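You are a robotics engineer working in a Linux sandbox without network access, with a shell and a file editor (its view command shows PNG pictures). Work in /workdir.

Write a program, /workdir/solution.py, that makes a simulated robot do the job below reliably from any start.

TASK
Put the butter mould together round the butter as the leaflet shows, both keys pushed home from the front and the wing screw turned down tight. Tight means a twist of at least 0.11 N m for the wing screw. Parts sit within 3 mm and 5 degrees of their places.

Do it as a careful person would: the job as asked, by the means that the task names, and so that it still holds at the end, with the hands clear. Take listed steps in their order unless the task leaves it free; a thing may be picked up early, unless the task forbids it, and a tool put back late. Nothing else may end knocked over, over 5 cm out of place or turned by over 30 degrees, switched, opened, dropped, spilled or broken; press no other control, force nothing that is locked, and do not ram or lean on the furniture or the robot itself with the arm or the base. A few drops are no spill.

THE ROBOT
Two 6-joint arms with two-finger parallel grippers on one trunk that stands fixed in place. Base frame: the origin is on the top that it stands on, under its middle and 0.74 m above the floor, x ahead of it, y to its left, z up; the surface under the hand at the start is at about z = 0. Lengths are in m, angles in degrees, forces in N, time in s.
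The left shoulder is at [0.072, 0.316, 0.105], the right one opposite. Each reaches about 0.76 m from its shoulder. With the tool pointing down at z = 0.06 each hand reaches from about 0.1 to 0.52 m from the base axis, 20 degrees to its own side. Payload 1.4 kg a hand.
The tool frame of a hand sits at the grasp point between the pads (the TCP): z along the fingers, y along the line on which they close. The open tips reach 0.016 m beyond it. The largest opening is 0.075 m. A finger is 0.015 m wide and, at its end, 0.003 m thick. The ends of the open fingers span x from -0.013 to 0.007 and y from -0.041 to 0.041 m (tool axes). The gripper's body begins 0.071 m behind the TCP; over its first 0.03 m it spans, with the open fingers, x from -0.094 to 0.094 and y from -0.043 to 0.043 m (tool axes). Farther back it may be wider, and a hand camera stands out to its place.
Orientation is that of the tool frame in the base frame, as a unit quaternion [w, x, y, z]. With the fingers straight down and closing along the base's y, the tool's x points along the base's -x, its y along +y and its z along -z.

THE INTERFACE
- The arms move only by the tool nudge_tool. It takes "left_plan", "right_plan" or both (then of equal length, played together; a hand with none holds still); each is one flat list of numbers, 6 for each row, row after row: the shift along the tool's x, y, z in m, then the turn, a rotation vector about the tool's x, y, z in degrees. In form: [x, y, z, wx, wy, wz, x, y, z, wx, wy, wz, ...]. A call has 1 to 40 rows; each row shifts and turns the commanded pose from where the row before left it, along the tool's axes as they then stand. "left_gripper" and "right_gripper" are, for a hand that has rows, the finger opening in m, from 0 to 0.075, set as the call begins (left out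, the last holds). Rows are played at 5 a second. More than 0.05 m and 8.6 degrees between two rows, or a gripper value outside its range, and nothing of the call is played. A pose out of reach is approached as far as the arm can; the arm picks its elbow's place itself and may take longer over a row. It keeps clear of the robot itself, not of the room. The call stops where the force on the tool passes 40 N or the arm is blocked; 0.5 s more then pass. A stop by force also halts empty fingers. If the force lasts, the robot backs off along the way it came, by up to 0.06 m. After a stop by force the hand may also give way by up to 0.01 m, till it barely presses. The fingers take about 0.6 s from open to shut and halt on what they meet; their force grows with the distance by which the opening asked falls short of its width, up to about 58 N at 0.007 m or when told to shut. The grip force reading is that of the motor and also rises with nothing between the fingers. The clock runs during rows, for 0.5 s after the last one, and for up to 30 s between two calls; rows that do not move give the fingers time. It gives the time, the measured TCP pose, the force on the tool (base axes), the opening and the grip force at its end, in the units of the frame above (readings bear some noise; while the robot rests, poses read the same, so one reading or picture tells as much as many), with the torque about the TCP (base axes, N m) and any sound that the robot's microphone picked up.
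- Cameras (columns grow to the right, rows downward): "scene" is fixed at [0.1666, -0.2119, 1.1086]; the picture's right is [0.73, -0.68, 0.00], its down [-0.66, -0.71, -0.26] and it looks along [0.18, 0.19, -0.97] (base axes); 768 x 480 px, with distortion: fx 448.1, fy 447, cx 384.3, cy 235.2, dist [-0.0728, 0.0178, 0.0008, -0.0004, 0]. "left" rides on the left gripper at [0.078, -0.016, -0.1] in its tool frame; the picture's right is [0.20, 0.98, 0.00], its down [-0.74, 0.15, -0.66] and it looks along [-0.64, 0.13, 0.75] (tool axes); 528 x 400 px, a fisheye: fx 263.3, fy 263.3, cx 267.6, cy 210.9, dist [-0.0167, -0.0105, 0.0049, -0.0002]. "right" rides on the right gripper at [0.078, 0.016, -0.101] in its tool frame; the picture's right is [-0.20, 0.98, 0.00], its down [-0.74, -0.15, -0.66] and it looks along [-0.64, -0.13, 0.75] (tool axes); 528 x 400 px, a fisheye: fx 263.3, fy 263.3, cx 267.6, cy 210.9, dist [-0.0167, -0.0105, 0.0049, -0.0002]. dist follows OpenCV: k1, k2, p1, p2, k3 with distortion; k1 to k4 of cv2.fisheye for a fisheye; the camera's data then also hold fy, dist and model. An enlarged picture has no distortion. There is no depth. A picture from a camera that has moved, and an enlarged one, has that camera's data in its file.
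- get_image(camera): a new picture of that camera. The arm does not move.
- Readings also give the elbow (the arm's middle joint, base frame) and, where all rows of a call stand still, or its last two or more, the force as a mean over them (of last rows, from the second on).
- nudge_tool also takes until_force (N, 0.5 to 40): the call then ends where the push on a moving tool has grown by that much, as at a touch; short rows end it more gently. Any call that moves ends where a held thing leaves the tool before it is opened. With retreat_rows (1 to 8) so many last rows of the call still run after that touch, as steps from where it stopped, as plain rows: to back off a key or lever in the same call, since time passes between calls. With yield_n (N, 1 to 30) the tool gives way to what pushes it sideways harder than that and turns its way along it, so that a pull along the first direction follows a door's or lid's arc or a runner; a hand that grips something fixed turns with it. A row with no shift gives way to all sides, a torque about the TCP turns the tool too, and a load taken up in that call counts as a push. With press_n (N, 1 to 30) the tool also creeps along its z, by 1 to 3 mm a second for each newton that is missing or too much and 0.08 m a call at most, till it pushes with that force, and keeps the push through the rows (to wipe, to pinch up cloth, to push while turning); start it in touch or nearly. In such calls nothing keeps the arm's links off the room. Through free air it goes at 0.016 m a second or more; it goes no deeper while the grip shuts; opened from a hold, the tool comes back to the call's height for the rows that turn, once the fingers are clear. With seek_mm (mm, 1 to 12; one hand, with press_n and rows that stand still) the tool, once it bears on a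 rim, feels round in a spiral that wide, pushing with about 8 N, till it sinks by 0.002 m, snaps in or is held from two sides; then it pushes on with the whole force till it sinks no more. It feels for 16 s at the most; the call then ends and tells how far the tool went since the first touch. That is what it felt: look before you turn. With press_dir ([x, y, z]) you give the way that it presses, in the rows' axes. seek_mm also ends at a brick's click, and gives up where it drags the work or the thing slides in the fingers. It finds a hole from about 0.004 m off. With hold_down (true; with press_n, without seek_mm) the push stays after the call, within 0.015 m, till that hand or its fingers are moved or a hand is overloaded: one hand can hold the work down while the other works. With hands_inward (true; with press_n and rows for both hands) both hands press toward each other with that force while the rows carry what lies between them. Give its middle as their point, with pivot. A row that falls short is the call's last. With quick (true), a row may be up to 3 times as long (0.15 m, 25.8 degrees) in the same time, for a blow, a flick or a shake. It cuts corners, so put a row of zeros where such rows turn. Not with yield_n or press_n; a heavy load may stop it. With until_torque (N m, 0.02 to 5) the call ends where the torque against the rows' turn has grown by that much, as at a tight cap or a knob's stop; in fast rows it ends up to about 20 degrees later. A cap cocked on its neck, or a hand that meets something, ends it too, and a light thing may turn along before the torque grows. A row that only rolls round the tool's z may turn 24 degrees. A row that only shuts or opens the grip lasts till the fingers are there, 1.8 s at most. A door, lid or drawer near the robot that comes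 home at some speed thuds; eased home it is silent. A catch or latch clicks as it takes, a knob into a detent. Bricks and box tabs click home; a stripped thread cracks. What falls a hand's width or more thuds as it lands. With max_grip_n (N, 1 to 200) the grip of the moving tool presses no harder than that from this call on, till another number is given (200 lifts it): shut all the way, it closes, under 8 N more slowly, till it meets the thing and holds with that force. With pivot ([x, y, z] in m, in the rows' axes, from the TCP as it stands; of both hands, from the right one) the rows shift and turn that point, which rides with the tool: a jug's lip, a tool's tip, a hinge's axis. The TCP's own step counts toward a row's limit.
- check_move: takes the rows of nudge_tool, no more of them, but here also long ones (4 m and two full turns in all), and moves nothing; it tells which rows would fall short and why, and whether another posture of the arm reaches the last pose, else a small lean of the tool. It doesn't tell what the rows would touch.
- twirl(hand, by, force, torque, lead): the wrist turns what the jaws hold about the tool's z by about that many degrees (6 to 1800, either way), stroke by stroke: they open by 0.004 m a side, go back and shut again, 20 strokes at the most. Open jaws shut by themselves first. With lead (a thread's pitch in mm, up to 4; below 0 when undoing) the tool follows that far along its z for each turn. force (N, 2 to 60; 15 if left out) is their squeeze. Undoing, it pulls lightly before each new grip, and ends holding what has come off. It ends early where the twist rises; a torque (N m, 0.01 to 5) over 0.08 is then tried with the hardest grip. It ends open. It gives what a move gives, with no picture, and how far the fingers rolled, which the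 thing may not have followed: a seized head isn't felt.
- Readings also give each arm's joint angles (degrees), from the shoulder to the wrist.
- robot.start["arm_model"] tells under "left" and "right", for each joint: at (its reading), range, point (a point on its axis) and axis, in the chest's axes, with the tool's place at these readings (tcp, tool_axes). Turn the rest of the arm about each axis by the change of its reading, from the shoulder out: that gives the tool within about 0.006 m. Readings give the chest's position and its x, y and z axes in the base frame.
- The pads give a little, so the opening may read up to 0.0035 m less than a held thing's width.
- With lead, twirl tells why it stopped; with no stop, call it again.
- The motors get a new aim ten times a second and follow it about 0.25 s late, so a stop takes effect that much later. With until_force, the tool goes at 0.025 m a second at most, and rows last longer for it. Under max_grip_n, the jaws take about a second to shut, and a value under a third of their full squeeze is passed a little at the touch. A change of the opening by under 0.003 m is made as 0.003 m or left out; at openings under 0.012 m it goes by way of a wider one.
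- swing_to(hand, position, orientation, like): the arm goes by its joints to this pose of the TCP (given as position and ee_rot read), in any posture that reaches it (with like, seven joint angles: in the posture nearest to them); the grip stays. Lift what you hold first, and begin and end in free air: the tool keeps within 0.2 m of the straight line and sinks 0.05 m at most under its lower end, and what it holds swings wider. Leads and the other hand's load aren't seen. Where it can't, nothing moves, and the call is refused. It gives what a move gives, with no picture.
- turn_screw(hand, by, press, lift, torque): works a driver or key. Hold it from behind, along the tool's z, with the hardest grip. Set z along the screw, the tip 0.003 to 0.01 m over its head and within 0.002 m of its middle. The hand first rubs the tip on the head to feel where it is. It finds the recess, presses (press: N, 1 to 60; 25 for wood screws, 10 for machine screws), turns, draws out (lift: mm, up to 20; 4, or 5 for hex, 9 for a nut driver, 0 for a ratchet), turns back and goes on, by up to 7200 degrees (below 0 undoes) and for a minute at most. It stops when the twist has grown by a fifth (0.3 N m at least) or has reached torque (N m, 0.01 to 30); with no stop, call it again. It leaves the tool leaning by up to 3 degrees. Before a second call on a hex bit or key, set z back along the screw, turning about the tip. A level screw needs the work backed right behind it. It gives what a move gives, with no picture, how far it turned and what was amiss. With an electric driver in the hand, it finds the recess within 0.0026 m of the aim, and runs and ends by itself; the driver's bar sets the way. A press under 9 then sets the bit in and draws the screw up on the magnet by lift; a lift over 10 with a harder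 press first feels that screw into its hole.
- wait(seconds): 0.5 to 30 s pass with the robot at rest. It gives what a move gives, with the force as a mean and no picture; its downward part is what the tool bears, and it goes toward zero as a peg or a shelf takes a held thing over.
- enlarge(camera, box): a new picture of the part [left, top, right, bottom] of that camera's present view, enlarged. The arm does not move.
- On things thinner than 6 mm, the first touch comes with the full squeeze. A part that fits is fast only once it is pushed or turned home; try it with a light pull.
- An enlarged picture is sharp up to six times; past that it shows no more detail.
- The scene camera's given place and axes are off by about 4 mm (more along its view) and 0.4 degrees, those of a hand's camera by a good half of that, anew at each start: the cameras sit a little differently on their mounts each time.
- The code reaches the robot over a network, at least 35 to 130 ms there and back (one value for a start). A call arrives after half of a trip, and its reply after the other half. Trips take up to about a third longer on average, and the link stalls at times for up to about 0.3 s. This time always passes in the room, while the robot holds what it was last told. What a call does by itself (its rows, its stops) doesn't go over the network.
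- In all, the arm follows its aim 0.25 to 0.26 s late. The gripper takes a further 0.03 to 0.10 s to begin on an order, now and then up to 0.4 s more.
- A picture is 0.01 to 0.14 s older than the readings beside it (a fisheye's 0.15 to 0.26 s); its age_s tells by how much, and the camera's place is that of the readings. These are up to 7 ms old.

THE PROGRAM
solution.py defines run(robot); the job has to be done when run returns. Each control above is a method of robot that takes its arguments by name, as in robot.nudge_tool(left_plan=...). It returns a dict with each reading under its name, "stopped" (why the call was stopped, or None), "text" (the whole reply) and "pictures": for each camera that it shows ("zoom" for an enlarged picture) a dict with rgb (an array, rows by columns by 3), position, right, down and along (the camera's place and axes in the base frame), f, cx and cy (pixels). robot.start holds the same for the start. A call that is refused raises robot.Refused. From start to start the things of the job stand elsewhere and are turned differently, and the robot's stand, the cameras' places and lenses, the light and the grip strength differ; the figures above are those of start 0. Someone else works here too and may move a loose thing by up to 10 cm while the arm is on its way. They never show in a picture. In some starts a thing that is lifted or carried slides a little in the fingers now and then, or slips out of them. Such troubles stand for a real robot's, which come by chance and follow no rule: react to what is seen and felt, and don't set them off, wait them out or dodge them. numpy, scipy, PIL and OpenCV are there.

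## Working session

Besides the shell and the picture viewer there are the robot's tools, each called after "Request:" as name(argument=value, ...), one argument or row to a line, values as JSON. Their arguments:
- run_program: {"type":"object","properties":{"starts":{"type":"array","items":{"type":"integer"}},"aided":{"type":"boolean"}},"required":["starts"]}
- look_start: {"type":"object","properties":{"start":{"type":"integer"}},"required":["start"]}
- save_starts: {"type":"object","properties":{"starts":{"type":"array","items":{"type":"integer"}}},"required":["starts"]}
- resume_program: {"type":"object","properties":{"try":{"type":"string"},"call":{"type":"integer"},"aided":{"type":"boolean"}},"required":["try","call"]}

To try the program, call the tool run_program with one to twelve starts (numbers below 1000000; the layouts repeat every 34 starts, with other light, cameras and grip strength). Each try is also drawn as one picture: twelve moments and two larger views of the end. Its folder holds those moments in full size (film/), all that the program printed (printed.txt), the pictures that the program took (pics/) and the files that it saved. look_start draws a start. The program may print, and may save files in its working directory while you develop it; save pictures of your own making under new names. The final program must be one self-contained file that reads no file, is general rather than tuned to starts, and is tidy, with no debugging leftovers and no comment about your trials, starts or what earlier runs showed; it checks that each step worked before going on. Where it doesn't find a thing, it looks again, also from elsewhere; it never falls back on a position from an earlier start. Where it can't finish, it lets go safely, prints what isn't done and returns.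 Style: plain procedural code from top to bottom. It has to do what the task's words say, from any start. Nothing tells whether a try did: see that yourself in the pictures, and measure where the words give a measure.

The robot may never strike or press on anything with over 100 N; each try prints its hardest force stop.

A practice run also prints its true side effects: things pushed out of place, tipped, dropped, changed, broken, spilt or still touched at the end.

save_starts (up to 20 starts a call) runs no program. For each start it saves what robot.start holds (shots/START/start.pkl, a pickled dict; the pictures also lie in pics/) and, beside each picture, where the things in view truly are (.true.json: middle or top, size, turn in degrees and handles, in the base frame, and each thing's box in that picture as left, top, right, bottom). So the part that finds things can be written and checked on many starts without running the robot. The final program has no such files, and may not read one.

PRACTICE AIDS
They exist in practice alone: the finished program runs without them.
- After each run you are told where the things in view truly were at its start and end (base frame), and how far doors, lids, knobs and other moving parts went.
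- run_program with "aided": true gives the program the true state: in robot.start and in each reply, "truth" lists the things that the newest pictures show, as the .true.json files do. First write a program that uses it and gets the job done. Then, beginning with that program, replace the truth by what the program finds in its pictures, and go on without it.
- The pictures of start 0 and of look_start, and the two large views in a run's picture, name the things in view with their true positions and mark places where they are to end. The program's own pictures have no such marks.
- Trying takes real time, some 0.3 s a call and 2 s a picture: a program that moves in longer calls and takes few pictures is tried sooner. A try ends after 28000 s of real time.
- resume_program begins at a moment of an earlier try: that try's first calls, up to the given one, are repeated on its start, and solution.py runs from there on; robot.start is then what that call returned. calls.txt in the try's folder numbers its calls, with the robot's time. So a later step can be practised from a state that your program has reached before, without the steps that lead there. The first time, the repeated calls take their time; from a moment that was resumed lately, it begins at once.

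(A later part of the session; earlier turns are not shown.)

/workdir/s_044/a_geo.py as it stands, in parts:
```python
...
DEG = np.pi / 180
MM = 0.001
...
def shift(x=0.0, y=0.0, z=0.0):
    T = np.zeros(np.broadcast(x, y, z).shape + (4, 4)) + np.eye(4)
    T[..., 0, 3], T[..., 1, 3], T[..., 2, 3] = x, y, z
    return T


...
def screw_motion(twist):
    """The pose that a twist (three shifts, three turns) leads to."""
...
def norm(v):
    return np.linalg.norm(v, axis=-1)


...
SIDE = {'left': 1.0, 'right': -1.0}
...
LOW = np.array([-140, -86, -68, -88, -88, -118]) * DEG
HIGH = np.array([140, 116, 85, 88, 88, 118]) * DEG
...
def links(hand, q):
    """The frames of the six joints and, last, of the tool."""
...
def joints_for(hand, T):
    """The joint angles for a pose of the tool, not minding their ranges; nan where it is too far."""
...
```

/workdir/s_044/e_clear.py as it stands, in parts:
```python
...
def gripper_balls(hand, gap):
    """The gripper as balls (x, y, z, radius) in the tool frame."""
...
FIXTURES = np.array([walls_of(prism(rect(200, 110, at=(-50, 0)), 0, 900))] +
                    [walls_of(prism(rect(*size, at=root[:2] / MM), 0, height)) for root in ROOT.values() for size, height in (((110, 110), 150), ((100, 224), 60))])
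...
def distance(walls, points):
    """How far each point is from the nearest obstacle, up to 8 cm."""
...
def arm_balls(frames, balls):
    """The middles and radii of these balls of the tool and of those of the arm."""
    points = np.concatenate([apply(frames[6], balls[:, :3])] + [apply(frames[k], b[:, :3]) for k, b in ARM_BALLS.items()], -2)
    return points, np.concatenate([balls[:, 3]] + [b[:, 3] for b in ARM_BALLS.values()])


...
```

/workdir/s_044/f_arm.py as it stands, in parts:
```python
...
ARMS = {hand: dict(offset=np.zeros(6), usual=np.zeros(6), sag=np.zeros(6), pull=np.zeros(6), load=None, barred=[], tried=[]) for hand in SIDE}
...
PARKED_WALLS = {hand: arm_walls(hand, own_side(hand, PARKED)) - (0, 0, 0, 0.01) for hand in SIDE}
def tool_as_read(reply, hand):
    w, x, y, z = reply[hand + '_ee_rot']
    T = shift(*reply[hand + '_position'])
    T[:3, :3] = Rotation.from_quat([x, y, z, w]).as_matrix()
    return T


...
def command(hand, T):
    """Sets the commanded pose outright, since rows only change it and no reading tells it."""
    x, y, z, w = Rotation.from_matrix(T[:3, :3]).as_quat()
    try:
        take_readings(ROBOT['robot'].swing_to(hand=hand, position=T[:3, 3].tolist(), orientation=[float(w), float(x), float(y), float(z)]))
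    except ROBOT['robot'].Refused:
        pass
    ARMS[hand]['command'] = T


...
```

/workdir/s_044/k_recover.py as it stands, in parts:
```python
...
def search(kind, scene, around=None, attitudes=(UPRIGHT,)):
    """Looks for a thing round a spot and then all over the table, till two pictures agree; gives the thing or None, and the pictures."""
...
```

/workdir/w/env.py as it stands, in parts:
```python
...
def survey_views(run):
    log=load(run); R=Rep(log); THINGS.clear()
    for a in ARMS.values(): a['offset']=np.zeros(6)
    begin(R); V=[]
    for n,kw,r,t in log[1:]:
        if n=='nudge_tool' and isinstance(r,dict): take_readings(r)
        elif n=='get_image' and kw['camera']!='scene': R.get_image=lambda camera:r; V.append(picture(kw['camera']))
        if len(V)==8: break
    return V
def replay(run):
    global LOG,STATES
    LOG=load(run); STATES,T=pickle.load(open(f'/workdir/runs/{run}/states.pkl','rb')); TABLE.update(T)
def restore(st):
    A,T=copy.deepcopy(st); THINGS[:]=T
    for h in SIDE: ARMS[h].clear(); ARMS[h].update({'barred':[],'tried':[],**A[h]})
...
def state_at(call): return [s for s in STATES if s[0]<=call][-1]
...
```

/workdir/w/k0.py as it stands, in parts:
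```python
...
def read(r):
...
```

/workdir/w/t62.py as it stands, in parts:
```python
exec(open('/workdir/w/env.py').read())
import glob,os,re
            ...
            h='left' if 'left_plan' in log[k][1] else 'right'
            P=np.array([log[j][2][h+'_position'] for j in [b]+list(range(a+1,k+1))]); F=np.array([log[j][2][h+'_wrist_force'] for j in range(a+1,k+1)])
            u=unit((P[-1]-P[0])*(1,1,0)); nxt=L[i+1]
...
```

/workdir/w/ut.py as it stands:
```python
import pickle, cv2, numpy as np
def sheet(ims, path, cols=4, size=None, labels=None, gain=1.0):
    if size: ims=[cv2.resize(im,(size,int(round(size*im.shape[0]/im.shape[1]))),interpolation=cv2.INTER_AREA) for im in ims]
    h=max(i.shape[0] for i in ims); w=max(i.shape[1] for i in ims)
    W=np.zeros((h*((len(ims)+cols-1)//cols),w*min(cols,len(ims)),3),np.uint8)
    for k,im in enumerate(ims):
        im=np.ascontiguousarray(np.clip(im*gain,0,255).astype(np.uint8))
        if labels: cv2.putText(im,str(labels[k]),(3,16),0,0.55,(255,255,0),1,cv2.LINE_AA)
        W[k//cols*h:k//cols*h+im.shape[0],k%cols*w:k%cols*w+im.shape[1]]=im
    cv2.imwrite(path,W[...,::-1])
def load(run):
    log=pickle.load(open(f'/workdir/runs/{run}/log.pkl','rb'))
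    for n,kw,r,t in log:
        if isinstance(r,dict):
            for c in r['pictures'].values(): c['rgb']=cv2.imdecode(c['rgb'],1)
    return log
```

View /workdir/w/a.png

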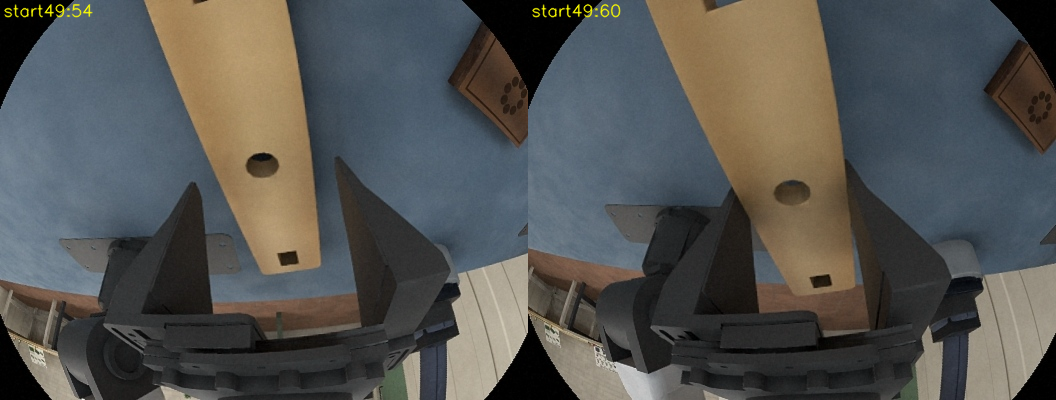

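```bash
cd /workdir; cat > w/t63.py <<'E'
exec(open('/workdir/w/env.py').read())
run,h,a,b=sys.argv[1],sys.argv[2],int(sys.argv[3]),int(sys.argv[4])
log=load(run); T=None
for k,(n,kw,r,t) in enumerate(log[:b+1]):
    if n=='swing_to' and kw['hand']==h:
        w,x,y,z=kw['orientation']; T=shift(*kw['position']); T[:3,:3]=Rotation.from_quat([x,y,z,w]).as_matrix()
    if n=='nudge_tool' and h+'_plan' in kw and T is not None:
        for row in np.reshape(kw[h+'_plan'],(-1,6)):
            T=T@shift(*row[:3])@screw_motion(np.r_[0,0,0,row[3:]*DEG])
    if k>=a and n in('swing_to','nudge_tool'):
        print(k,'cmd',T[:3,3]/MM,joints_for(h,T)/DEG,'read',np.array(r[h+'_position'])/MM,joints_for(h,tool_as_read(r,h))/DEG)
replay(run); restore(state_at(b)[-1]); print(ARMS[h]['offset']/DEG, ARMS['left']['offset']/DEG)
q=joints_for(h,tool_as_read(log[59][2],h))+ARMS[h]['offset']
F=links(h,q); P,R=arm_balls(F,gripper_balls(h,0.054))
for name,W in [('fix%d'%i,FIXTURES[i:i+1]) for i in range(5)]+[('park%d'%i,PARKED_WALLS['left'][i:i+1]) for i in range(3)]:
    d=distance(W,P)-R; k=d.argmin(); print(name,round(d[k]/MM),P[k]/MM,k,len(P))
print([f[:3,3]/MM for f in F]); print([f[:3,3]/MM for f in links('left',ARMS['left']['q'])]); print(LOW/DEG,HIGH/DEG)
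E
python3 w/t63.py 044_start49 right 56 62
```

```text
56 cmd [153.15 195.02  31.36] [  80.47   49.2   -34.86   71.47  -10.8  -108.13] read [152.5 195.7  33.1] [  80.66   49.23  -35.27   71.72  -10.5  -107.93]
57 cmd [153.15 195.02  31.36] [  80.47   49.2   -34.86   71.47  -10.8  -108.13] read [152.5 195.1  32.6] [  80.58   49.27  -35.26   71.86  -10.7  -108.02]
58 cmd [153.   194.12  58.86] [  80.47   48.89  -40.52   77.18  -10.8  -108.13] read [152.6 193.3  55.4] [  80.5    49.03  -40.03   76.89  -10.81 -107.99]
59 cmd [152.79 192.87  89.53] [  80.47   52.11  -53.55   87.7   -10.8  -108.13] read [155.  209.9  81.8] [  80.53   52.1   -51.2    82.47  -10.55 -111.57]
62 cmd [152.79 192.87  89.53] [  80.47   52.11  -53.55   87.7   -10.8  -108.13] read [155.6 214.3  81.5] [  80.59   52.65  -51.98   82.27  -10.23 -113.46]
[-2.12  1.11  0.86  4.88  2.61  0.07] [-3.18 -0.56 -0.56 -1.97 -2.64  0.09]
fix0 14 [106.51 -73.29 263.09] 135 147
fix1 30 [106.41 215.47 124.22] 93 147
fix2 35 [  84.94 -178.42  182.85] 133 147
fix3 29 [  84.94 -178.42  182.85] 133 147
fix4 35 [  84.94 -178.42  182.85] 133 147
park0 34 [ 83.59 212.37 133.34] 94 147
park1 35 [  84.94 -178.42  182.85] 133 147
park2 4 [168.3  227.86 236.48] 146 147
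[array([  60., -300.,  105.]), array([  64.02, -280.41,  105.  ]), array([106.51, -73.29, 263.09]), array([156.3 , 169.36, 310.71]), array([156.24, 169.08, 236.71]), array([156.24, 169.08, 236.71]), array([176.58, 180.69,  66.29])]
[array([ 60., 300., 105.]), array([ 78.58, 307.41, 105.  ]), array([-47.87, 256.96, 331.19]), array([144.27, 333.63, 475.51]), array([182.18, 348.75, 413.78]), array([182.18, 348.75, 413.78]), array([229.86, 377.42, 251.  ])]
[-140.  -86.  -68.  -88.  -88. -118.] [140. 116.  85.  88.  88. 118.]
```

View /workdir/runs/044_start49/film/02_102s.png

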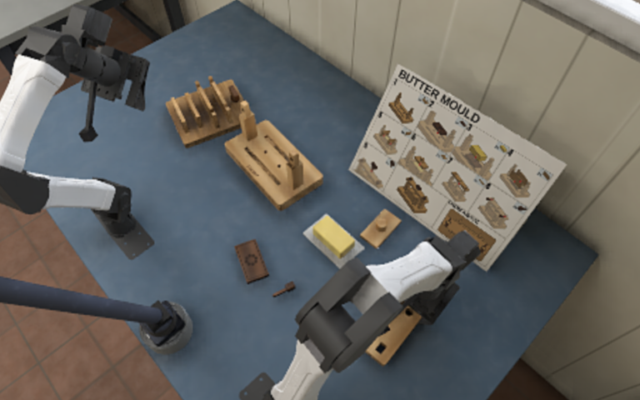

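```bash
cd /workdir; cat > w/t64.py <<'E'
exec(open('/workdir/w/env.py').read())
import glob,os,re
def quatT(kw):
    w,x,y,z=kw['orientation']; T=shift(*kw['position']); T[:3,:3]=Rotation.from_quat([x,y,z,w]).as_matrix(); return T
for d in sorted(glob.glob('runs/04[04]_start*')+glob.glob('runs/036_start*')):
    run=os.path.basename(d); log=pickle.load(open(d+'/log.pkl','rb')); T={h:None for h in SIDE}; top={h:0 for h in SIDE}; big=[]
    off=re.search(r'survey.*\[([^]]*)\] \[([^]]*)\]',open(d+'/trace.txt').read())
    for k,(n,kw,r,t) in enumerate(log):
        if isinstance(r,str): continue
        if n=='swing_to': T[kw['hand']]=quatT(kw)
        for h in SIDE:
            if n=='nudge_tool' and h+'_plan' in kw and T[h] is not None:
                for row in np.reshape(kw[h+'_plan'],(-1,6)): T[h]=T[h]@shift(*row[:3])@screw_motion(np.r_[0,0,0,row[3:]*DEG])
                q=joints_for(h,tool_as_read(r,h))/DEG; c=joints_for(h,T[h])/DEG
                top[h]=max(top[h],q[3]); F=norm(np.array(r[h+'_wrist_force']))
                if F>22: big.append(f"{k}{h[0]} F{F:.0f} q{np.round(q).astype(int)} d{np.round(q-c).astype(int)}")
            if r.get('stopped'): T[h]=None
    print(run,'max q4',{h[0]:round(v,1) for h,v in top.items()},'off4',off and [o.split()[3] for o in off.groups()],*big[:3])
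E
python3 w/t64.py
```

```text
036_start10 max q4 {'l': np.float64(84.8), 'r': np.float64(84.3)} off4 ['1.65', '-1.11']
036_start11 max q4 {'l': np.float64(87.6), 'r': np.float64(83.9)} off4 ['2.1', '-0.64']
036_start12 max q4 {'l': np.float64(87.0), 'r': np.float64(86.7)} off4 ['3.02', '-2.58']
036_start14 max q4 {'l': np.float64(87.3), 'r': np.float64(85.1)} off4 ['1.98', '0.85']
036_start15 max q4 {'l': np.float64(87.1), 'r': np.float64(83.9)} off4 ['-2.11', '4.27']
036_start16 max q4 {'l': np.float64(87.2), 'r': np.float64(84.2)} off4 ['3.42', '3.6']
036_start17 max q4 {'l': np.float64(86.5), 'r': np.float64(84.3)} off4 ['4.54', '2.71']
036_start18 max q4 {'l': np.float64(87.8), 'r': np.float64(84.4)} off4 ['-2.8', '-0.91']
036_start21 max q4 {'l': np.float64(87.1), 'r': np.float64(84.5)} off4 ['-1.95', '-0.5']
036_start22 max q4 {'l': np.float64(87.1), 'r': np.float64(84.3)} off4 ['4.05', '2.28']
036_start7 max q4 {'l': np.float64(87.0), 'r': np.float64(86.8)} off4 ['-3.06', '2.46']
036_start8 max q4 {'l': np.float64(87.7), 'r': np.float64(84.0)} off4 ['0.04', '2.23'] 385l F24 q[ -5 -18  22  85  -2 117] d[ 0 -4 -4  3 -3 -1] 388l F23 q[ -5 -18  22  85  -2 117] d[ 0 -4 -4  3 -3 -1] 391l F23 q[ -5 -18  23  85  -2 117] d[ 0 -4 -4  3 -3 -1]
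040_start0 max q4 {'l': np.float64(87.4), 'r': np.float64(86.3)} off4 ['1.57', '1.74']
040_start1 max q4 {'l': np.float64(87.3), 'r': np.float64(84.0)} off4 ['-1.86', '2.14']
040_start10 max q4 {'l': np.float64(84.5), 'r': np.float64(87.4)} off4 ['1.82', '-1.01']
040_start14 max q4 {'l': np.float64(87.3), 'r': np.float64(84.3)} off4 ['2.11', '0.86']
040_start15 max q4 {'l': np.float64(86.9), 'r': np.float64(84.4)} off4 ['-2.23', '3.75']
040_start18 max q4 {'l': np.float64(87.5), 'r': np.float64(84.4)} off4 ['-2.77', '-1.24']
040_start2 max q4 {'l': np.float64(87.0), 'r': np.float64(84.3)} off4 ['0.19', '2.26']
040_start22 max q4 {'l': np.float64(87.4), 'r': np.float64(86.5)} off4 ['3.34', '2.05']
040_start3 max q4 {'l': np.float64(87.6), 'r': np.float64(86.1)} off4 ['3.06', '2.47']
040_start4 max q4 {'l': np.float64(87.6), 'r': np.float64(86.6)} off4 ['1.35', '1.25'] 55l F23 q[-15 -12  29  66  -4 -60] d[  3  -2  -4 -10 -14   1]
040_start6 max q4 {'l': np.float64(87.5), 'r': np.float64(84.3)} off4 ['1.85', '-0.8']
040_start9 max q4 {'l': np.float64(87.4), 'r': np.float64(86.7)} off4 ['2.08', '-1.15']
044_start36 max q4 {'l': np.float64(87.3), 'r': np.float64(87.7)} off4 ['0.78', '1.31']
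044_start42 max q4 {'l': np.float64(87.7), 'r': np.float64(84.6)} off4 ['0.53', '3.02']
044_start44 max q4 {'l': np.float64(87.1), 'r': np.float64(87.2)} off4 ['1.57', '-0.97']
044_start48 max q4 {'l': np.float64(86.7), 'r': np.float64(84.3)} off4 ['2.21', '1.32']
044_start49 max q4 {'l': np.float64(87.4), 'r': np.float64(84.1)} off4 ['-1.97', '4.34'] 59r F34 q[  81   52  -51   82  -11 -112] d[ 0  0  2 -5  0 -3]
044_start50 max q4 {'l': np.float64(87.4), 'r': np.float64(84.6)} off4 ['3.1', '3.31']
044_start52 max q4 {'l': np.float64(87.4), 'r': np.float64(84.4)} off4 ['-2.77', '-0.92']
044_start53 max q4 {'l': np.float64(87.1), 'r': np.float64(87.0)} off4 ['-1.24', '-1.02']
044_start54 max q4 {'l': np.float64(87.4), 'r': np.float64(84.1)} off4 ['1.67', '3.18']
044_start55 max q4 {'l': np.float64(87.4), 'r': np.float64(84.2)} off4 ['-1.35', '-0.49']
044_start56 max q4 {'l': np.float64(87.6), 'r': np.float64(84.1)} off4 ['4.2', '2.36']
044_start57 max q4 {'l': np.float64(87.0), 'r': np.float64(87.2)} off4 ['1.17', '-0.84']
```

```bash
cd /workdir; grep -v "look\|again\|gap" runs/044_start56/trace.txt | sed -n 4,50p | cut -c1-170; grep -A14 "STEP tighten$" runs/044_start44/trace.txt | cut -c1-150
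```

```text
  38 survey leaflet(698.0,-150.0,0.0,-91.0)0.00 base(500.7,255.4,0.0,2.2)0.82 rack(292.3,439.1,0.0,-88.3)0.80 bar(231.4,97.6,0.0,-164.3)0.87 butter(385.6,-89.0,5.0,-86.4)
  38 STEP pattern block
  38 pick right bar (231.4,97.6,0.0,-164.3) grip [ 0.  0. 18.] tilt 0 lean 0  up [0. 0. 1.]
  54 set_down (335.0,-275.0,0.0,180.0)
  63 push pattern (171.0,239.6,0.0,129.2)
  76 TROUBLE push the pattern is not where it was
  76 STEP recover
  78 found_at_home False
  92   fallen_near pattern [153. 277.  25.] 0.13 (136.4,295.4,-6.6,129.8) [0.03 0.06 1.  ] m0.92/371 gain 0.55
 104   fallen_near pattern [137. 296.  -1.] 0.07 (137.2,296.2,-6.9,129.4) [0.01 0.07 1.  ] m0.88/633 gain 0.55
 104   settled (137.6,296.3,0.0,129.4) [0. 0. 1.] False
 104 STEP pattern block+
 104 push pattern (137.6,296.3,0.0,129.4)
 123 found_at_home False
 137   fallen_near pattern [161. 139.  25.] 0.13 (117.7,201.6,15.3,116.2) [-0.07 -0.02 -1.  ] m0.88/381 gain 0.54
 149   fallen_near pattern [118. 201.   9.] 0.07 (116.2,205.9,3.5,115.7) [-0.02 -0.01  1.  ] m0.93/1260 gain 0.56
 149   settled (116.0,206.0,0.0,115.7) [-0. -0.  1.] False
 149 push pattern (116.0,206.0,0.0,115.7)
 165 found_at_home False
 179   fallen_near pattern [116. 173.  25.] 0.13 (110.9,186.0,0.7,104.1) [-0.06 -0.01  1.  ] m0.91/368 gain 0.55
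 191   fallen_near pattern [111. 186.   7.] 0.07 (110.0,187.4,1.6,103.6) [-0.04 -0.01  1.  ] m0.90/768 gain 0.55
 191   settled (109.9,187.6,0.0,103.6) [-0. -0.  1.] False
 191 push pattern (109.9,187.6,0.0,103.6)
 207 found_at_home False
 221   fallen_near pattern [128. 160.  25.] 0.13 (125.6,165.0,-7.0,104.3) [-0.01 -0.04  1.  ] m0.87/357 gain 0.53
 233   fallen_near pattern [125. 165.  -1.] 0.07 (125.5,161.7,0.4,-75.5) [0.07 0.02 1.  ] m0.85/609 gain 0.53
 233   settled (125.3,162.1,0.0,-75.4) [0. 0. 1.] False
 233 drag left (500.7,255.4,0.0,2.2) -> (280.7,175.4,0.0,92.2)
 262   base at (284.5,178.2,0.0,91.9)
 262 pick left pattern (125.3,162.1,0.0,-75.4) grip [ 0.  0. 18.] tilt 25 lean 0  up [0. 0. 1.]
 278 set_down (485.0,275.0,0.0,-120.0)
 287 pick left pattern (485.0,275.0,0.0,-120.0) grip [35.  0. 20.] tilt 15 lean 0  up [0. 0. 1.]
 303 insert pattern block
 320   feed [ 0.1 -1.1 -0.9]
 327 STEP butter
 327 pick right butter (385.6,-89.0,5.0,-86.4) grip [ 0.  0. 23.] tilt -35 lean 0  up [0. 0. 1.]
 346 set_down (280.5,176.7,43.9,-148.7)
 355 pick left butter (273.7,171.1,43.9,-148.2) grip [13.  0. 31.] tilt -3 lean 0  up [0. 0. 1.]
 374 insert butter
 393   feed [-0.3 -1.3 -0.7]
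 400 STEP back side
 400 pick left side (291.0,439.1,5.0,-88.3) grip [68.  0. 56.] tilt 0 lean 0  up [0. 0. 1.]
 416 insert back side
 436   feed [ 0.  -1.   0.1]
 443 STEP front side
 443 pick left side (331.2,438.8,5.0,-89.0) grip [68.  0. 56.] tilt 0 lean 0  up [0. 0. 1.]
 463 STOPPED stopped in row 4 (left hand): the held thing left the tool; the commanded pose is now the measured one
 932 STEP tighten
 936   look l screw m0.80/333 w0.80 shift [ 6.8  0.7 -3.9] at (-0.4,0.2,120.6,176.7)
 939   look l screw m0.83/367 w0.81 shift [ 0.3  0.4 -0.3] at (-0.4,-0.1,120.7,176.6)
 942   look l screw m0.82/366 w0.81 shift [ 0.3  0.2 -0.3] at (-0.3,-0.1,120.8,176.6)
 944   gap 47.5
 963   stroke False [0.14, 0.13, 0.14, 0.16] 0
 967   look l screw m0.79/410 w0.81 shift [-0.8 -0.4  1.5] at (-0.7,-0.3,121.1,-3.3)
 969   gap 47.9
 992   stroke False [0.06, 0.1, 0.09, 0.1] 0
 996   look l screw m0.82/408 w0.82 shift [-0.5 -0.9  1. ] at (-0.8,-0.3,120.0,174.8)
 998   gap 47.9
1016   stroke False [0.08, 0.09, 0.09, 0.1] 0
1020   look l screw m0.80/410 w0.81 shift [-0.5 -0.9  1.1] at (-0.8,-0.4,119.0,-4.7)
1022   gap 47.9
1041   stroke False [0.09, 0.07, 0.09, 0.09] 0
```

```bash
cd /workdir; cat > w/t65.py <<'E'
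exec(open('/workdir/w/env.py').read())
import glob,os,re,collections
for d in sorted(glob.glob('runs/044_start*')):
    run=os.path.basename(d); S,_=pickle.load(open(d+'/states.pkl','rb')); low=collections.defaultdict(list); n=0
    for call,before,k,hand,a,kw,after in S:
        if k is None: continue
        T=after[1]; root=T[k].get('on',T[k])
        if root['kind']!='base': continue
        for t in T:
            if t.get('on') is root and 'task' in t and t is not T[k] and t.get('edges',0)>100:
                n+=1
                if t['match']<0.5: low[t['task']].append(f"{call}:{t['match']:.2f}/{t['edges']}")
    print(run,n,*[f"\n    {k} {len(v)}: "+' '.join(v[:7]) for k,v in low.items()])
E
python3 w/t65.py; grep -h survey runs/04[04]*/trace.txt runs/036*/trace.txt | tr ' ' '\n' | grep -v "^leaflet\|^end\|^side\|^slab" | sed -n 's/^\([a-z]*\)(.*)\([0-9.]*\)$/\1 \2/p' | sort | awk '{if($1!=k){printf "\n%s:",$1;n=0;k=$1} if(n++<6) printf " %s",$2}'; grep -n "weakest" s/c_vision.py | cut -c1-300
```

```text
044_start36 233
044_start42 182 
    butter 4: 500:0.45/115 503:0.47/110 507:0.43/112 520:0.48/117 
    front side 2: 812:0.47/109 815:0.48/110 
    pressing block 1: 965:0.44/132
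044_start44 182
044_start48 182
044_start49 159 
    butter 1: 352:0.49/113
044_start50 208 
    front side 25: 295:0.49/268 302:0.49/276 338:0.49/251 355:0.41/258 426:0.38/179 430:0.30/376 437:0.29/343 
    second end board 13: 430:0.30/229 437:0.29/229 445:0.30/245 452:0.29/245 459:0.33/245 466:0.33/245 473:0.33/246
044_start52 136 
    butter 1: 489:0.49/102 
    back side 3: 551:0.46/210 555:0.26/378 970:0.11/207 
    second end board 2: 555:0.30/141 970:0.04/195 
    front side 5: 592:0.38/170 954:0.48/144 957:0.49/142 960:0.49/144 970:0.13/278 
    pressing block 4: 954:0.47/184 957:0.48/183 960:0.49/180 970:0.14/276 
    first end board 1: 970:0.26/123
044_start53 8
044_start54 156
044_start55 15 
    pattern block 1: 293:0.48/103
044_start56 175 
    pressing block 1: 1054:0.46/151
044_start57 157 
    butter 5: 456:0.40/112 459:0.44/115 463:0.43/108 466:0.42/111 480:0.43/111

bar: 0.75 0.76 0.77 0.78 0.79 0.79
base: 0.78 0.79 0.79 0.80 0.81 0.81
butter: 0.67 0.70 0.70 0.71 0.71 0.72
key: 0.71 0.75 0.75 0.76 0.76 0.76
pattern: 0.78 0.82 0.83 0.83 0.83 0.84
press: 0.70 0.74 0.75 0.76 0.77 0.77
rack: 0.39 0.75 0.76 0.77 0.77 0.77
screw: 0.57 0.77 0.79 0.79 0.79 0.79195:    """Notes how many of its edges show, how well they match, and how well those match that hold it in the weakest direction."""
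199:    thing.update(edges=len(weights) - 5, match=weights.mean(), weakest=((weights @ holds + 3) / (holds.sum(0) + 5)).min())
```

```bash
cd /workdir; sed -n 135,328p s/i_plan.py | cut -c1-240
```

```text
        raise Trouble(f"no hand can take the {part['kind']} to a free spot")
    return max(options, key=lambda option: option[0])[1:]


def push_spots(part, points, way):
    """Where fingertips can begin to move a part this way, each with its cost: behind its foot, else on its flat top or behind its upper corners."""
    own, middle, top = WALLS[part['kind']] @ inv(part['pose']), middle_of(part), points[:, 2].max()
    foot, crest = points[points[:, 2] < points[:, 2].min() + 0.013], points[points[:, 2] > top - 0.008]
    aims = [(0, np.r_[foot[:, :2].mean(0), foot[:, 2].min() + 0.005])]
    if 'on' in part:
        aims += [(2, crest.mean(0) + share * (crest[norm(crest - crest.mean(0)).argmax()] - crest.mean(0)) - 0.004 * UP) for share in (-0.85, 0, 0.85)]
    lines = [(cost, aim - np.arange(0, 0.2, 0.002)[:, None] * way) for cost, aim in aims]
    spots = [(cost, line[np.argmax(distance(own, line) > 0.017)]) for cost, line in lines]
    return spots + [(3, np.r_[middle[:2], top + 0.006])] * int(top - points[:, 2].min() < 0.017 and part['kind'] != 'key')


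def choose_push(part):
    """For a part that no hand can take: a hand, the pose of its shut fingers at the part, how far they bear down, and the shift that frees it; or None."""
    others, points, options = obstacles(standing(part)), apply(part['pose'], SHAPES[part['kind']]['points'][::7]), []
    least = np.clip(distance(others, points) - 0.003, -1, np.clip(distance(others, points).min() - 0.0015, -0.002, 0.01))
    for heading in np.arange(0, 360, 15) * DEG:
        way = turn('z', yaw_of(part['pose']) + heading)[:3, 0]
        for length in (0.03, 0.06, 0.1, 0.15):
            swept = points + np.linspace(0.02, length, 6)[:, None, None] * way
            if np.any(distance(others, swept) < least) or on_map(TABLE['inland'], swept).min() < 0.03:
                break
            after = min(takeable(part, shift(*share * length * way) @ part['pose'], None, spare_grips(part)) for share in (0.7, 1))
            falls_free = 'on' in part and distance(others, (middle_of(part) + length * way) * (1, 1, 0)) > 0.02
            for hand, (cost, spot) in product(SIDE, push_spots(part, points, way) if after > 0 or falls_free else ()):
                tips = shift(*spot) @ turn('z', yaw_of(part['pose']) + heading + np.arange(4) * np.pi / 2) @ turn('x', np.pi)
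                T, balls = (leaning(hand, tips, np.arange(-40, 45, 8) * DEG) @ shift(z=-0.016)).reshape(-1, 4, 4), gripper_balls(hand, 0)
                merit = np.minimum(merits(hand, taking_stations(T), balls, obstacles(standing())),
                                   merits(hand, [shift(*share * (length + 0.012) * way) @ T for share in (0.5, 1)], balls, others))
                worth = merit + after - cost + T[:, 2, 2] * -3 + np.cos(4 * heading) - 8 * length
                options += [(worth[k], hand, T[k], 0.013 * (cost == 3), (length + 0.012) * way) for k in np.flatnonzero(merit > 0)]
    return max(options, key=lambda option: option[0])[1:] if options else None


def choose_meeting(giver, kind, grip, width, onward):
    """Where in the air the other hand can take over a part that is held with this grip: worth, the part's pose and that hand's grip."""
    taker, rng, grips = OTHER[giver], np.random.default_rng(0), PARTS[kind]['grips']
    giving, taking = gripper_balls(giver, width + 0.012), gripper_balls(taker, PARTS[kind]['opening'])
    apart = np.min([gap_between(apply(grips @ shift(z=-a), taking[:, :3]), taking[:, 3], apply(grip @ shift(z=-b), giving[:, :3]), giving[:, 3])
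                    for a, b in ((0, 0), (0.025, 0), (0, 0.025))], 0)
    poses = shift(*rng.uniform((0.25, -0.12, 0.17), (0.42, 0.12, 0.3), (12000, 3)).T)
    poses[:, :3, :3] = Rotation.from_quat(rng.normal(size=(len(poses), 4))).as_matrix()
    poses = poses[joint_room(giver, [poses @ grip @ shift(z=-back) for back in (0, 0.07)]) > 8 * DEG]
    spare = joint_room(taker, [poses[:, None] @ grips @ shift(z=-back) for back in (0, 0.1)])
    worth = np.minimum(spare / (15 * DEG), 1) + np.minimum(apart / 0.02, 1.5) + 2 * (onward[list(SIDE).index(taker)] > 0) - PARTS[kind]['awkward']
    worth[(spare < 6 * DEG) | (apart < 0.012) | ~PARTS[kind]['final']] = -9
    walls = obstacles(standing())
    for i, k in zip(*np.unravel_index(np.argsort(-worth, None)[:min(200, np.sum(worth > -9))], worth.shape)):
        q, theirs = joints_for(giver, poses[i] @ grip), joints_for(taker, poses[i] @ grips[k] @ shift(z=np.array((0, -0.1))))
        clear = min(clearance(giver, q, giving, walls, 0.05), clearance(taker, theirs, taking, walls, 0.05).min())
        if clear > 0.03 and gap_between(*arm_balls(links(taker, theirs), taking), *arm_balls(links(giver, q), giving)).min() > 0.012:
            return worth[i, k], poses[i], grips[k]
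    return -9, None, None


def choose_spare(part, onward):
    """For a fallen part: a hand, a grip and its kind with which it can be taken and passed to the other hand; or None."""
    options = []
    for hand in SIDE:
        for spare in spare_grips(part):
            merit = taking_merits(hand, part, part['pose'], None, spare)
            worth = merit - spare['awkward'] - 2 * (part['pose'] @ spare['grips'])[:, 2, 2]
            for k in [k for k in np.argsort(-worth) if merit[k] > 0][:10]:
                meeting = choose_meeting(hand, part['kind'], spare['grips'][k], spare['width'], onward)[0]
                options += [(worth[k] + meeting, hand, spare['grips'][k], spare)] * int(meeting > -9)
    return max(options, key=lambda option: option[0])[1:] if options else None


# ---------------------------------------------------------------- choosing where the base stands, and its way there

POST_GRIPS = np.array([flat(x, 0, quarter * np.pi / 2) @ shift(z=0.098) @ turn('x', np.pi) for x in (-0.1, 0.1) for quarter in range(4)])
FOOTPRINT = np.transpose(grid(np.linspace(-0.123, 0.123, 11), np.linspace(-0.069, 0.069, 7), [0.0]))


def done(task):
    return any(thing.get('task') == task['name'] for thing in THINGS)


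def unplaced(kind):
    return [part for part in of_kind(kind) if 'task' not in part]


def mould_at(pose, task):
    """The mould as it stands when this step begins."""
    earlier = STEPS[:[other is task for other in STEPS].index(True)]
    return [dict(kind='base', pose=pose)] + [dict(kind=other['kind'], pose=pose @ other['places'][0]) for other in earlier]


def fitting_grips(hand, task):
    """Which grips keep the gripper clear of the mould at this step."""
    walls = obstacles(mould_at(UPRIGHT, task))[len(FIXTURES):]
    balls, T = releasing_balls(hand, task['kind']), np.array(placing_stations(UPRIGHT, task, PARTS[task['kind']]['grips']))[:, 0]
    return PARTS[task['kind']]['final'] & ((distance(walls, apply(T, balls[:, :3])) - balls[:, 3]).min((0, 2)) > 3 * MM)


def turning_poses(hand, mould, angles):
    """Poses of the upright tool over the screw, turned by these angles from the middle of the wrist's range."""
    x, y = mould[..., 0, 3], mould[..., 1, 3]
    return flat(x, y, np.arctan2(ROOT[hand][1] - y, ROOT[hand][0] - x) + angles) @ shift(z=0.154) @ turn('x', np.pi)


def turning_room(hand, mould):
    return joint_room(hand, [turning_poses(hand, mould, angle * DEG) for angle in range(-90, 91, 45)])


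def tightness(spare):
    return np.where(spare > 2.8 * DEG, (np.maximum(8 - spare / DEG, 0) / 4)**2, np.inf)


def site_costs(poses):
    """How awkward the work would be with the base at each of these poses; infinite where a step could not be done."""
    cost = tightness(np.maximum(*(turning_room(hand, poses) for hand in SIDE)))
    for task in [task for task in STEPS[-2::-1] + STEPS[-1:] if not done(task)]:
        kind, alive = task['kind'], np.flatnonzero(cost < 30)
        best = np.full(len(poses), np.inf)
        for hand in SIDE:
            fitting = fitting_grips(hand, task)
            direct = np.mean([taking_merits(hand, part, part['pose'])[fitting] > 0 for part in unplaced(kind)] or [fitting[fitting]], 0)
            for chunk in np.array_split(alive, len(alive) // 300 + 1):
                q = joints_for(hand, np.array(placing_stations(poses[chunk, None, None], task, PARTS[kind]['grips'][fitting])))
                spare = room(hand, q).min(0)
                if kind in ('pattern', 'butter'):
                    wrist = apply(inv(poses[chunk, None, None]) @ links(hand, np.nan_to_num(q[0]))[3], ARM_BALLS[3][:, :3])
                    spare[(distance(WALLS['base'], wrist) - ARM_BALLS[3][:, 3]).min(-1) < 5 * MM] = -1
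                each = tightness(spare).min(1) + PARTS[kind]['awkward'][fitting] + 0.6 * (1 - direct)
                best[chunk] = np.minimum(best[chunk], each.min(1, initial=np.inf))
        cost += best
    return cost


def workable(pose, task):
    """Whether a whole arm keeps clear at this step, with the base at this pose."""
    stations = placing_stations(pose, task, PARTS[task['kind']]['grips'][PARTS[task['kind']]['final']])
    return any(merits(hand, stations, releasing_balls(hand, task['kind']), obstacles(mould_at(pose, task)), 2.8 * DEG).max() > 0 for hand in SIDE)


def loose_parts():
    return [thing for thing in standing() if thing['kind'] in PARTS and thing['kind'] != 'butter' and 'on' not in thing]


def plan_base(base):
    """The way of the base to a good site, as a list of (pose, number of the hand and grip that moves it there)."""
    at = base['pose'][:2, 3]
    steps = [np.arange(np.ceil((low - v) / 0.02), (high - v) / 0.02) for v, low, high in zip(at, (0.17, -0.36), (0.58, 0.44))] + [np.arange(36)]
    i, j, k = grid(*steps)
    poses = flat(at[0] + 0.02 * i, at[1] + 0.02 * j, yaw_of(base['pose']) + 10 * DEG * k)
    start, loose = np.argmin(np.abs(i) + np.abs(j) + k), loose_parts()
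    covered = apply(poses, FOOTPRINT)
    fixed = on_map(free_chart(standing(*group_of(base), *loose)), covered).min(1)
    free = np.array([on_map(chart_of([part]), covered).min(1) for part in loose]).reshape(-1, len(poses))
    open_poses = np.flatnonzero(fixed >= min(0.012, fixed[start]))
    usable = np.zeros((16, len(poses)), bool)
    usable[:, open_poses] = np.concatenate([joint_room(hand, [poses[open_poses] @ POST_GRIPS[:, None]]) > 5 * DEG for hand in SIDE])
    toll = 0.05 + 0.4 * np.clip(1 - fixed / 0.03, 0, 1) + 0.4 * np.clip(1 - free / 0.025, 0, 1).sum(0)
    number = np.arange(len(poses)).reshape([len(axis) for axis in steps])
    edges = []
    for move in np.transpose(grid(*[(-1, 0, 1)] * 3)):
        to = np.roll(number, -move, (0, 1, 2)).ravel()
        grip, pose = np.nonzero(usable & usable[:, to] & (np.abs(i[to] - i) + np.abs(j[to] - j) < 3))
        edges.append((grip * len(poses) + pose, grip * len(poses) + to[pose], toll[to[pose]] * norm(move)))
    grip, pose = np.nonzero(usable)
    for ends in ((grip * len(poses) + pose, 16 * len(poses) + pose), (16 * len(poses) + pose, grip * len(poses) + pose)):
        edges.append(ends + (np.full(len(pose), 0.5),))
    a, b, weight = np.concatenate(edges, 1)
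    graph = coo_matrix((weight, (a.astype(int), b.astype(int))), (17 * len(poses),) * 2).tocsr()
    far, before = dijkstra(graph, indices=16 * len(poses) + start, return_predecessors=True)
    total = far[-len(poses):] + 3 * np.clip(1 - fixed / 0.05, 0, 1) + np.array([part.get('berth', 2) for part in loose]) @ np.clip(1 - free / 0.06, 0, 1)
    total[np.isfinite(total)] += site_costs(poses[np.isfinite(total)])
    sites = (k for k in np.argsort(total)[:200] if np.isfinite(total[k]) and all(done(task) or workable(poses[k], task) for task in STEPS))
    site = next(sites, None)
    if site is None:
        raise Trouble('there is no site where the base can be worked on')
    node, way = 16 * len(poses) + site, []
    while before[node] >= 0:
        if node < 16 * len(poses):
            way.insert(0, (poses[node % len(poses)], node // len(poses)))
        node = before[node]
    return way


def in_the_way(base, way):
    """A loose part that the base would touch on this way, or put out of the hands' reach."""
    poses = np.array([pose for pose, _ in way])
    for part in loose_parts():
        task = next(task for task in STEPS[::-1] if task['kind'] == part['kind'])
        moulds = [thing for x, y in disc(0.012, corners=4) for thing in mould_at(shift(x, y) @ poses[-1], task)]
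        shut_in = takeable(part, part['pose'], standing(part, *group_of(base)) + moulds) < 0
        touched = on_map(chart_of([part]), apply(poses, FOOTPRINT)).min() < 0.012
        if (shut_in or touched) and (takeable(part, part['pose']) > 0 or choose_push(part)):
            return part
```

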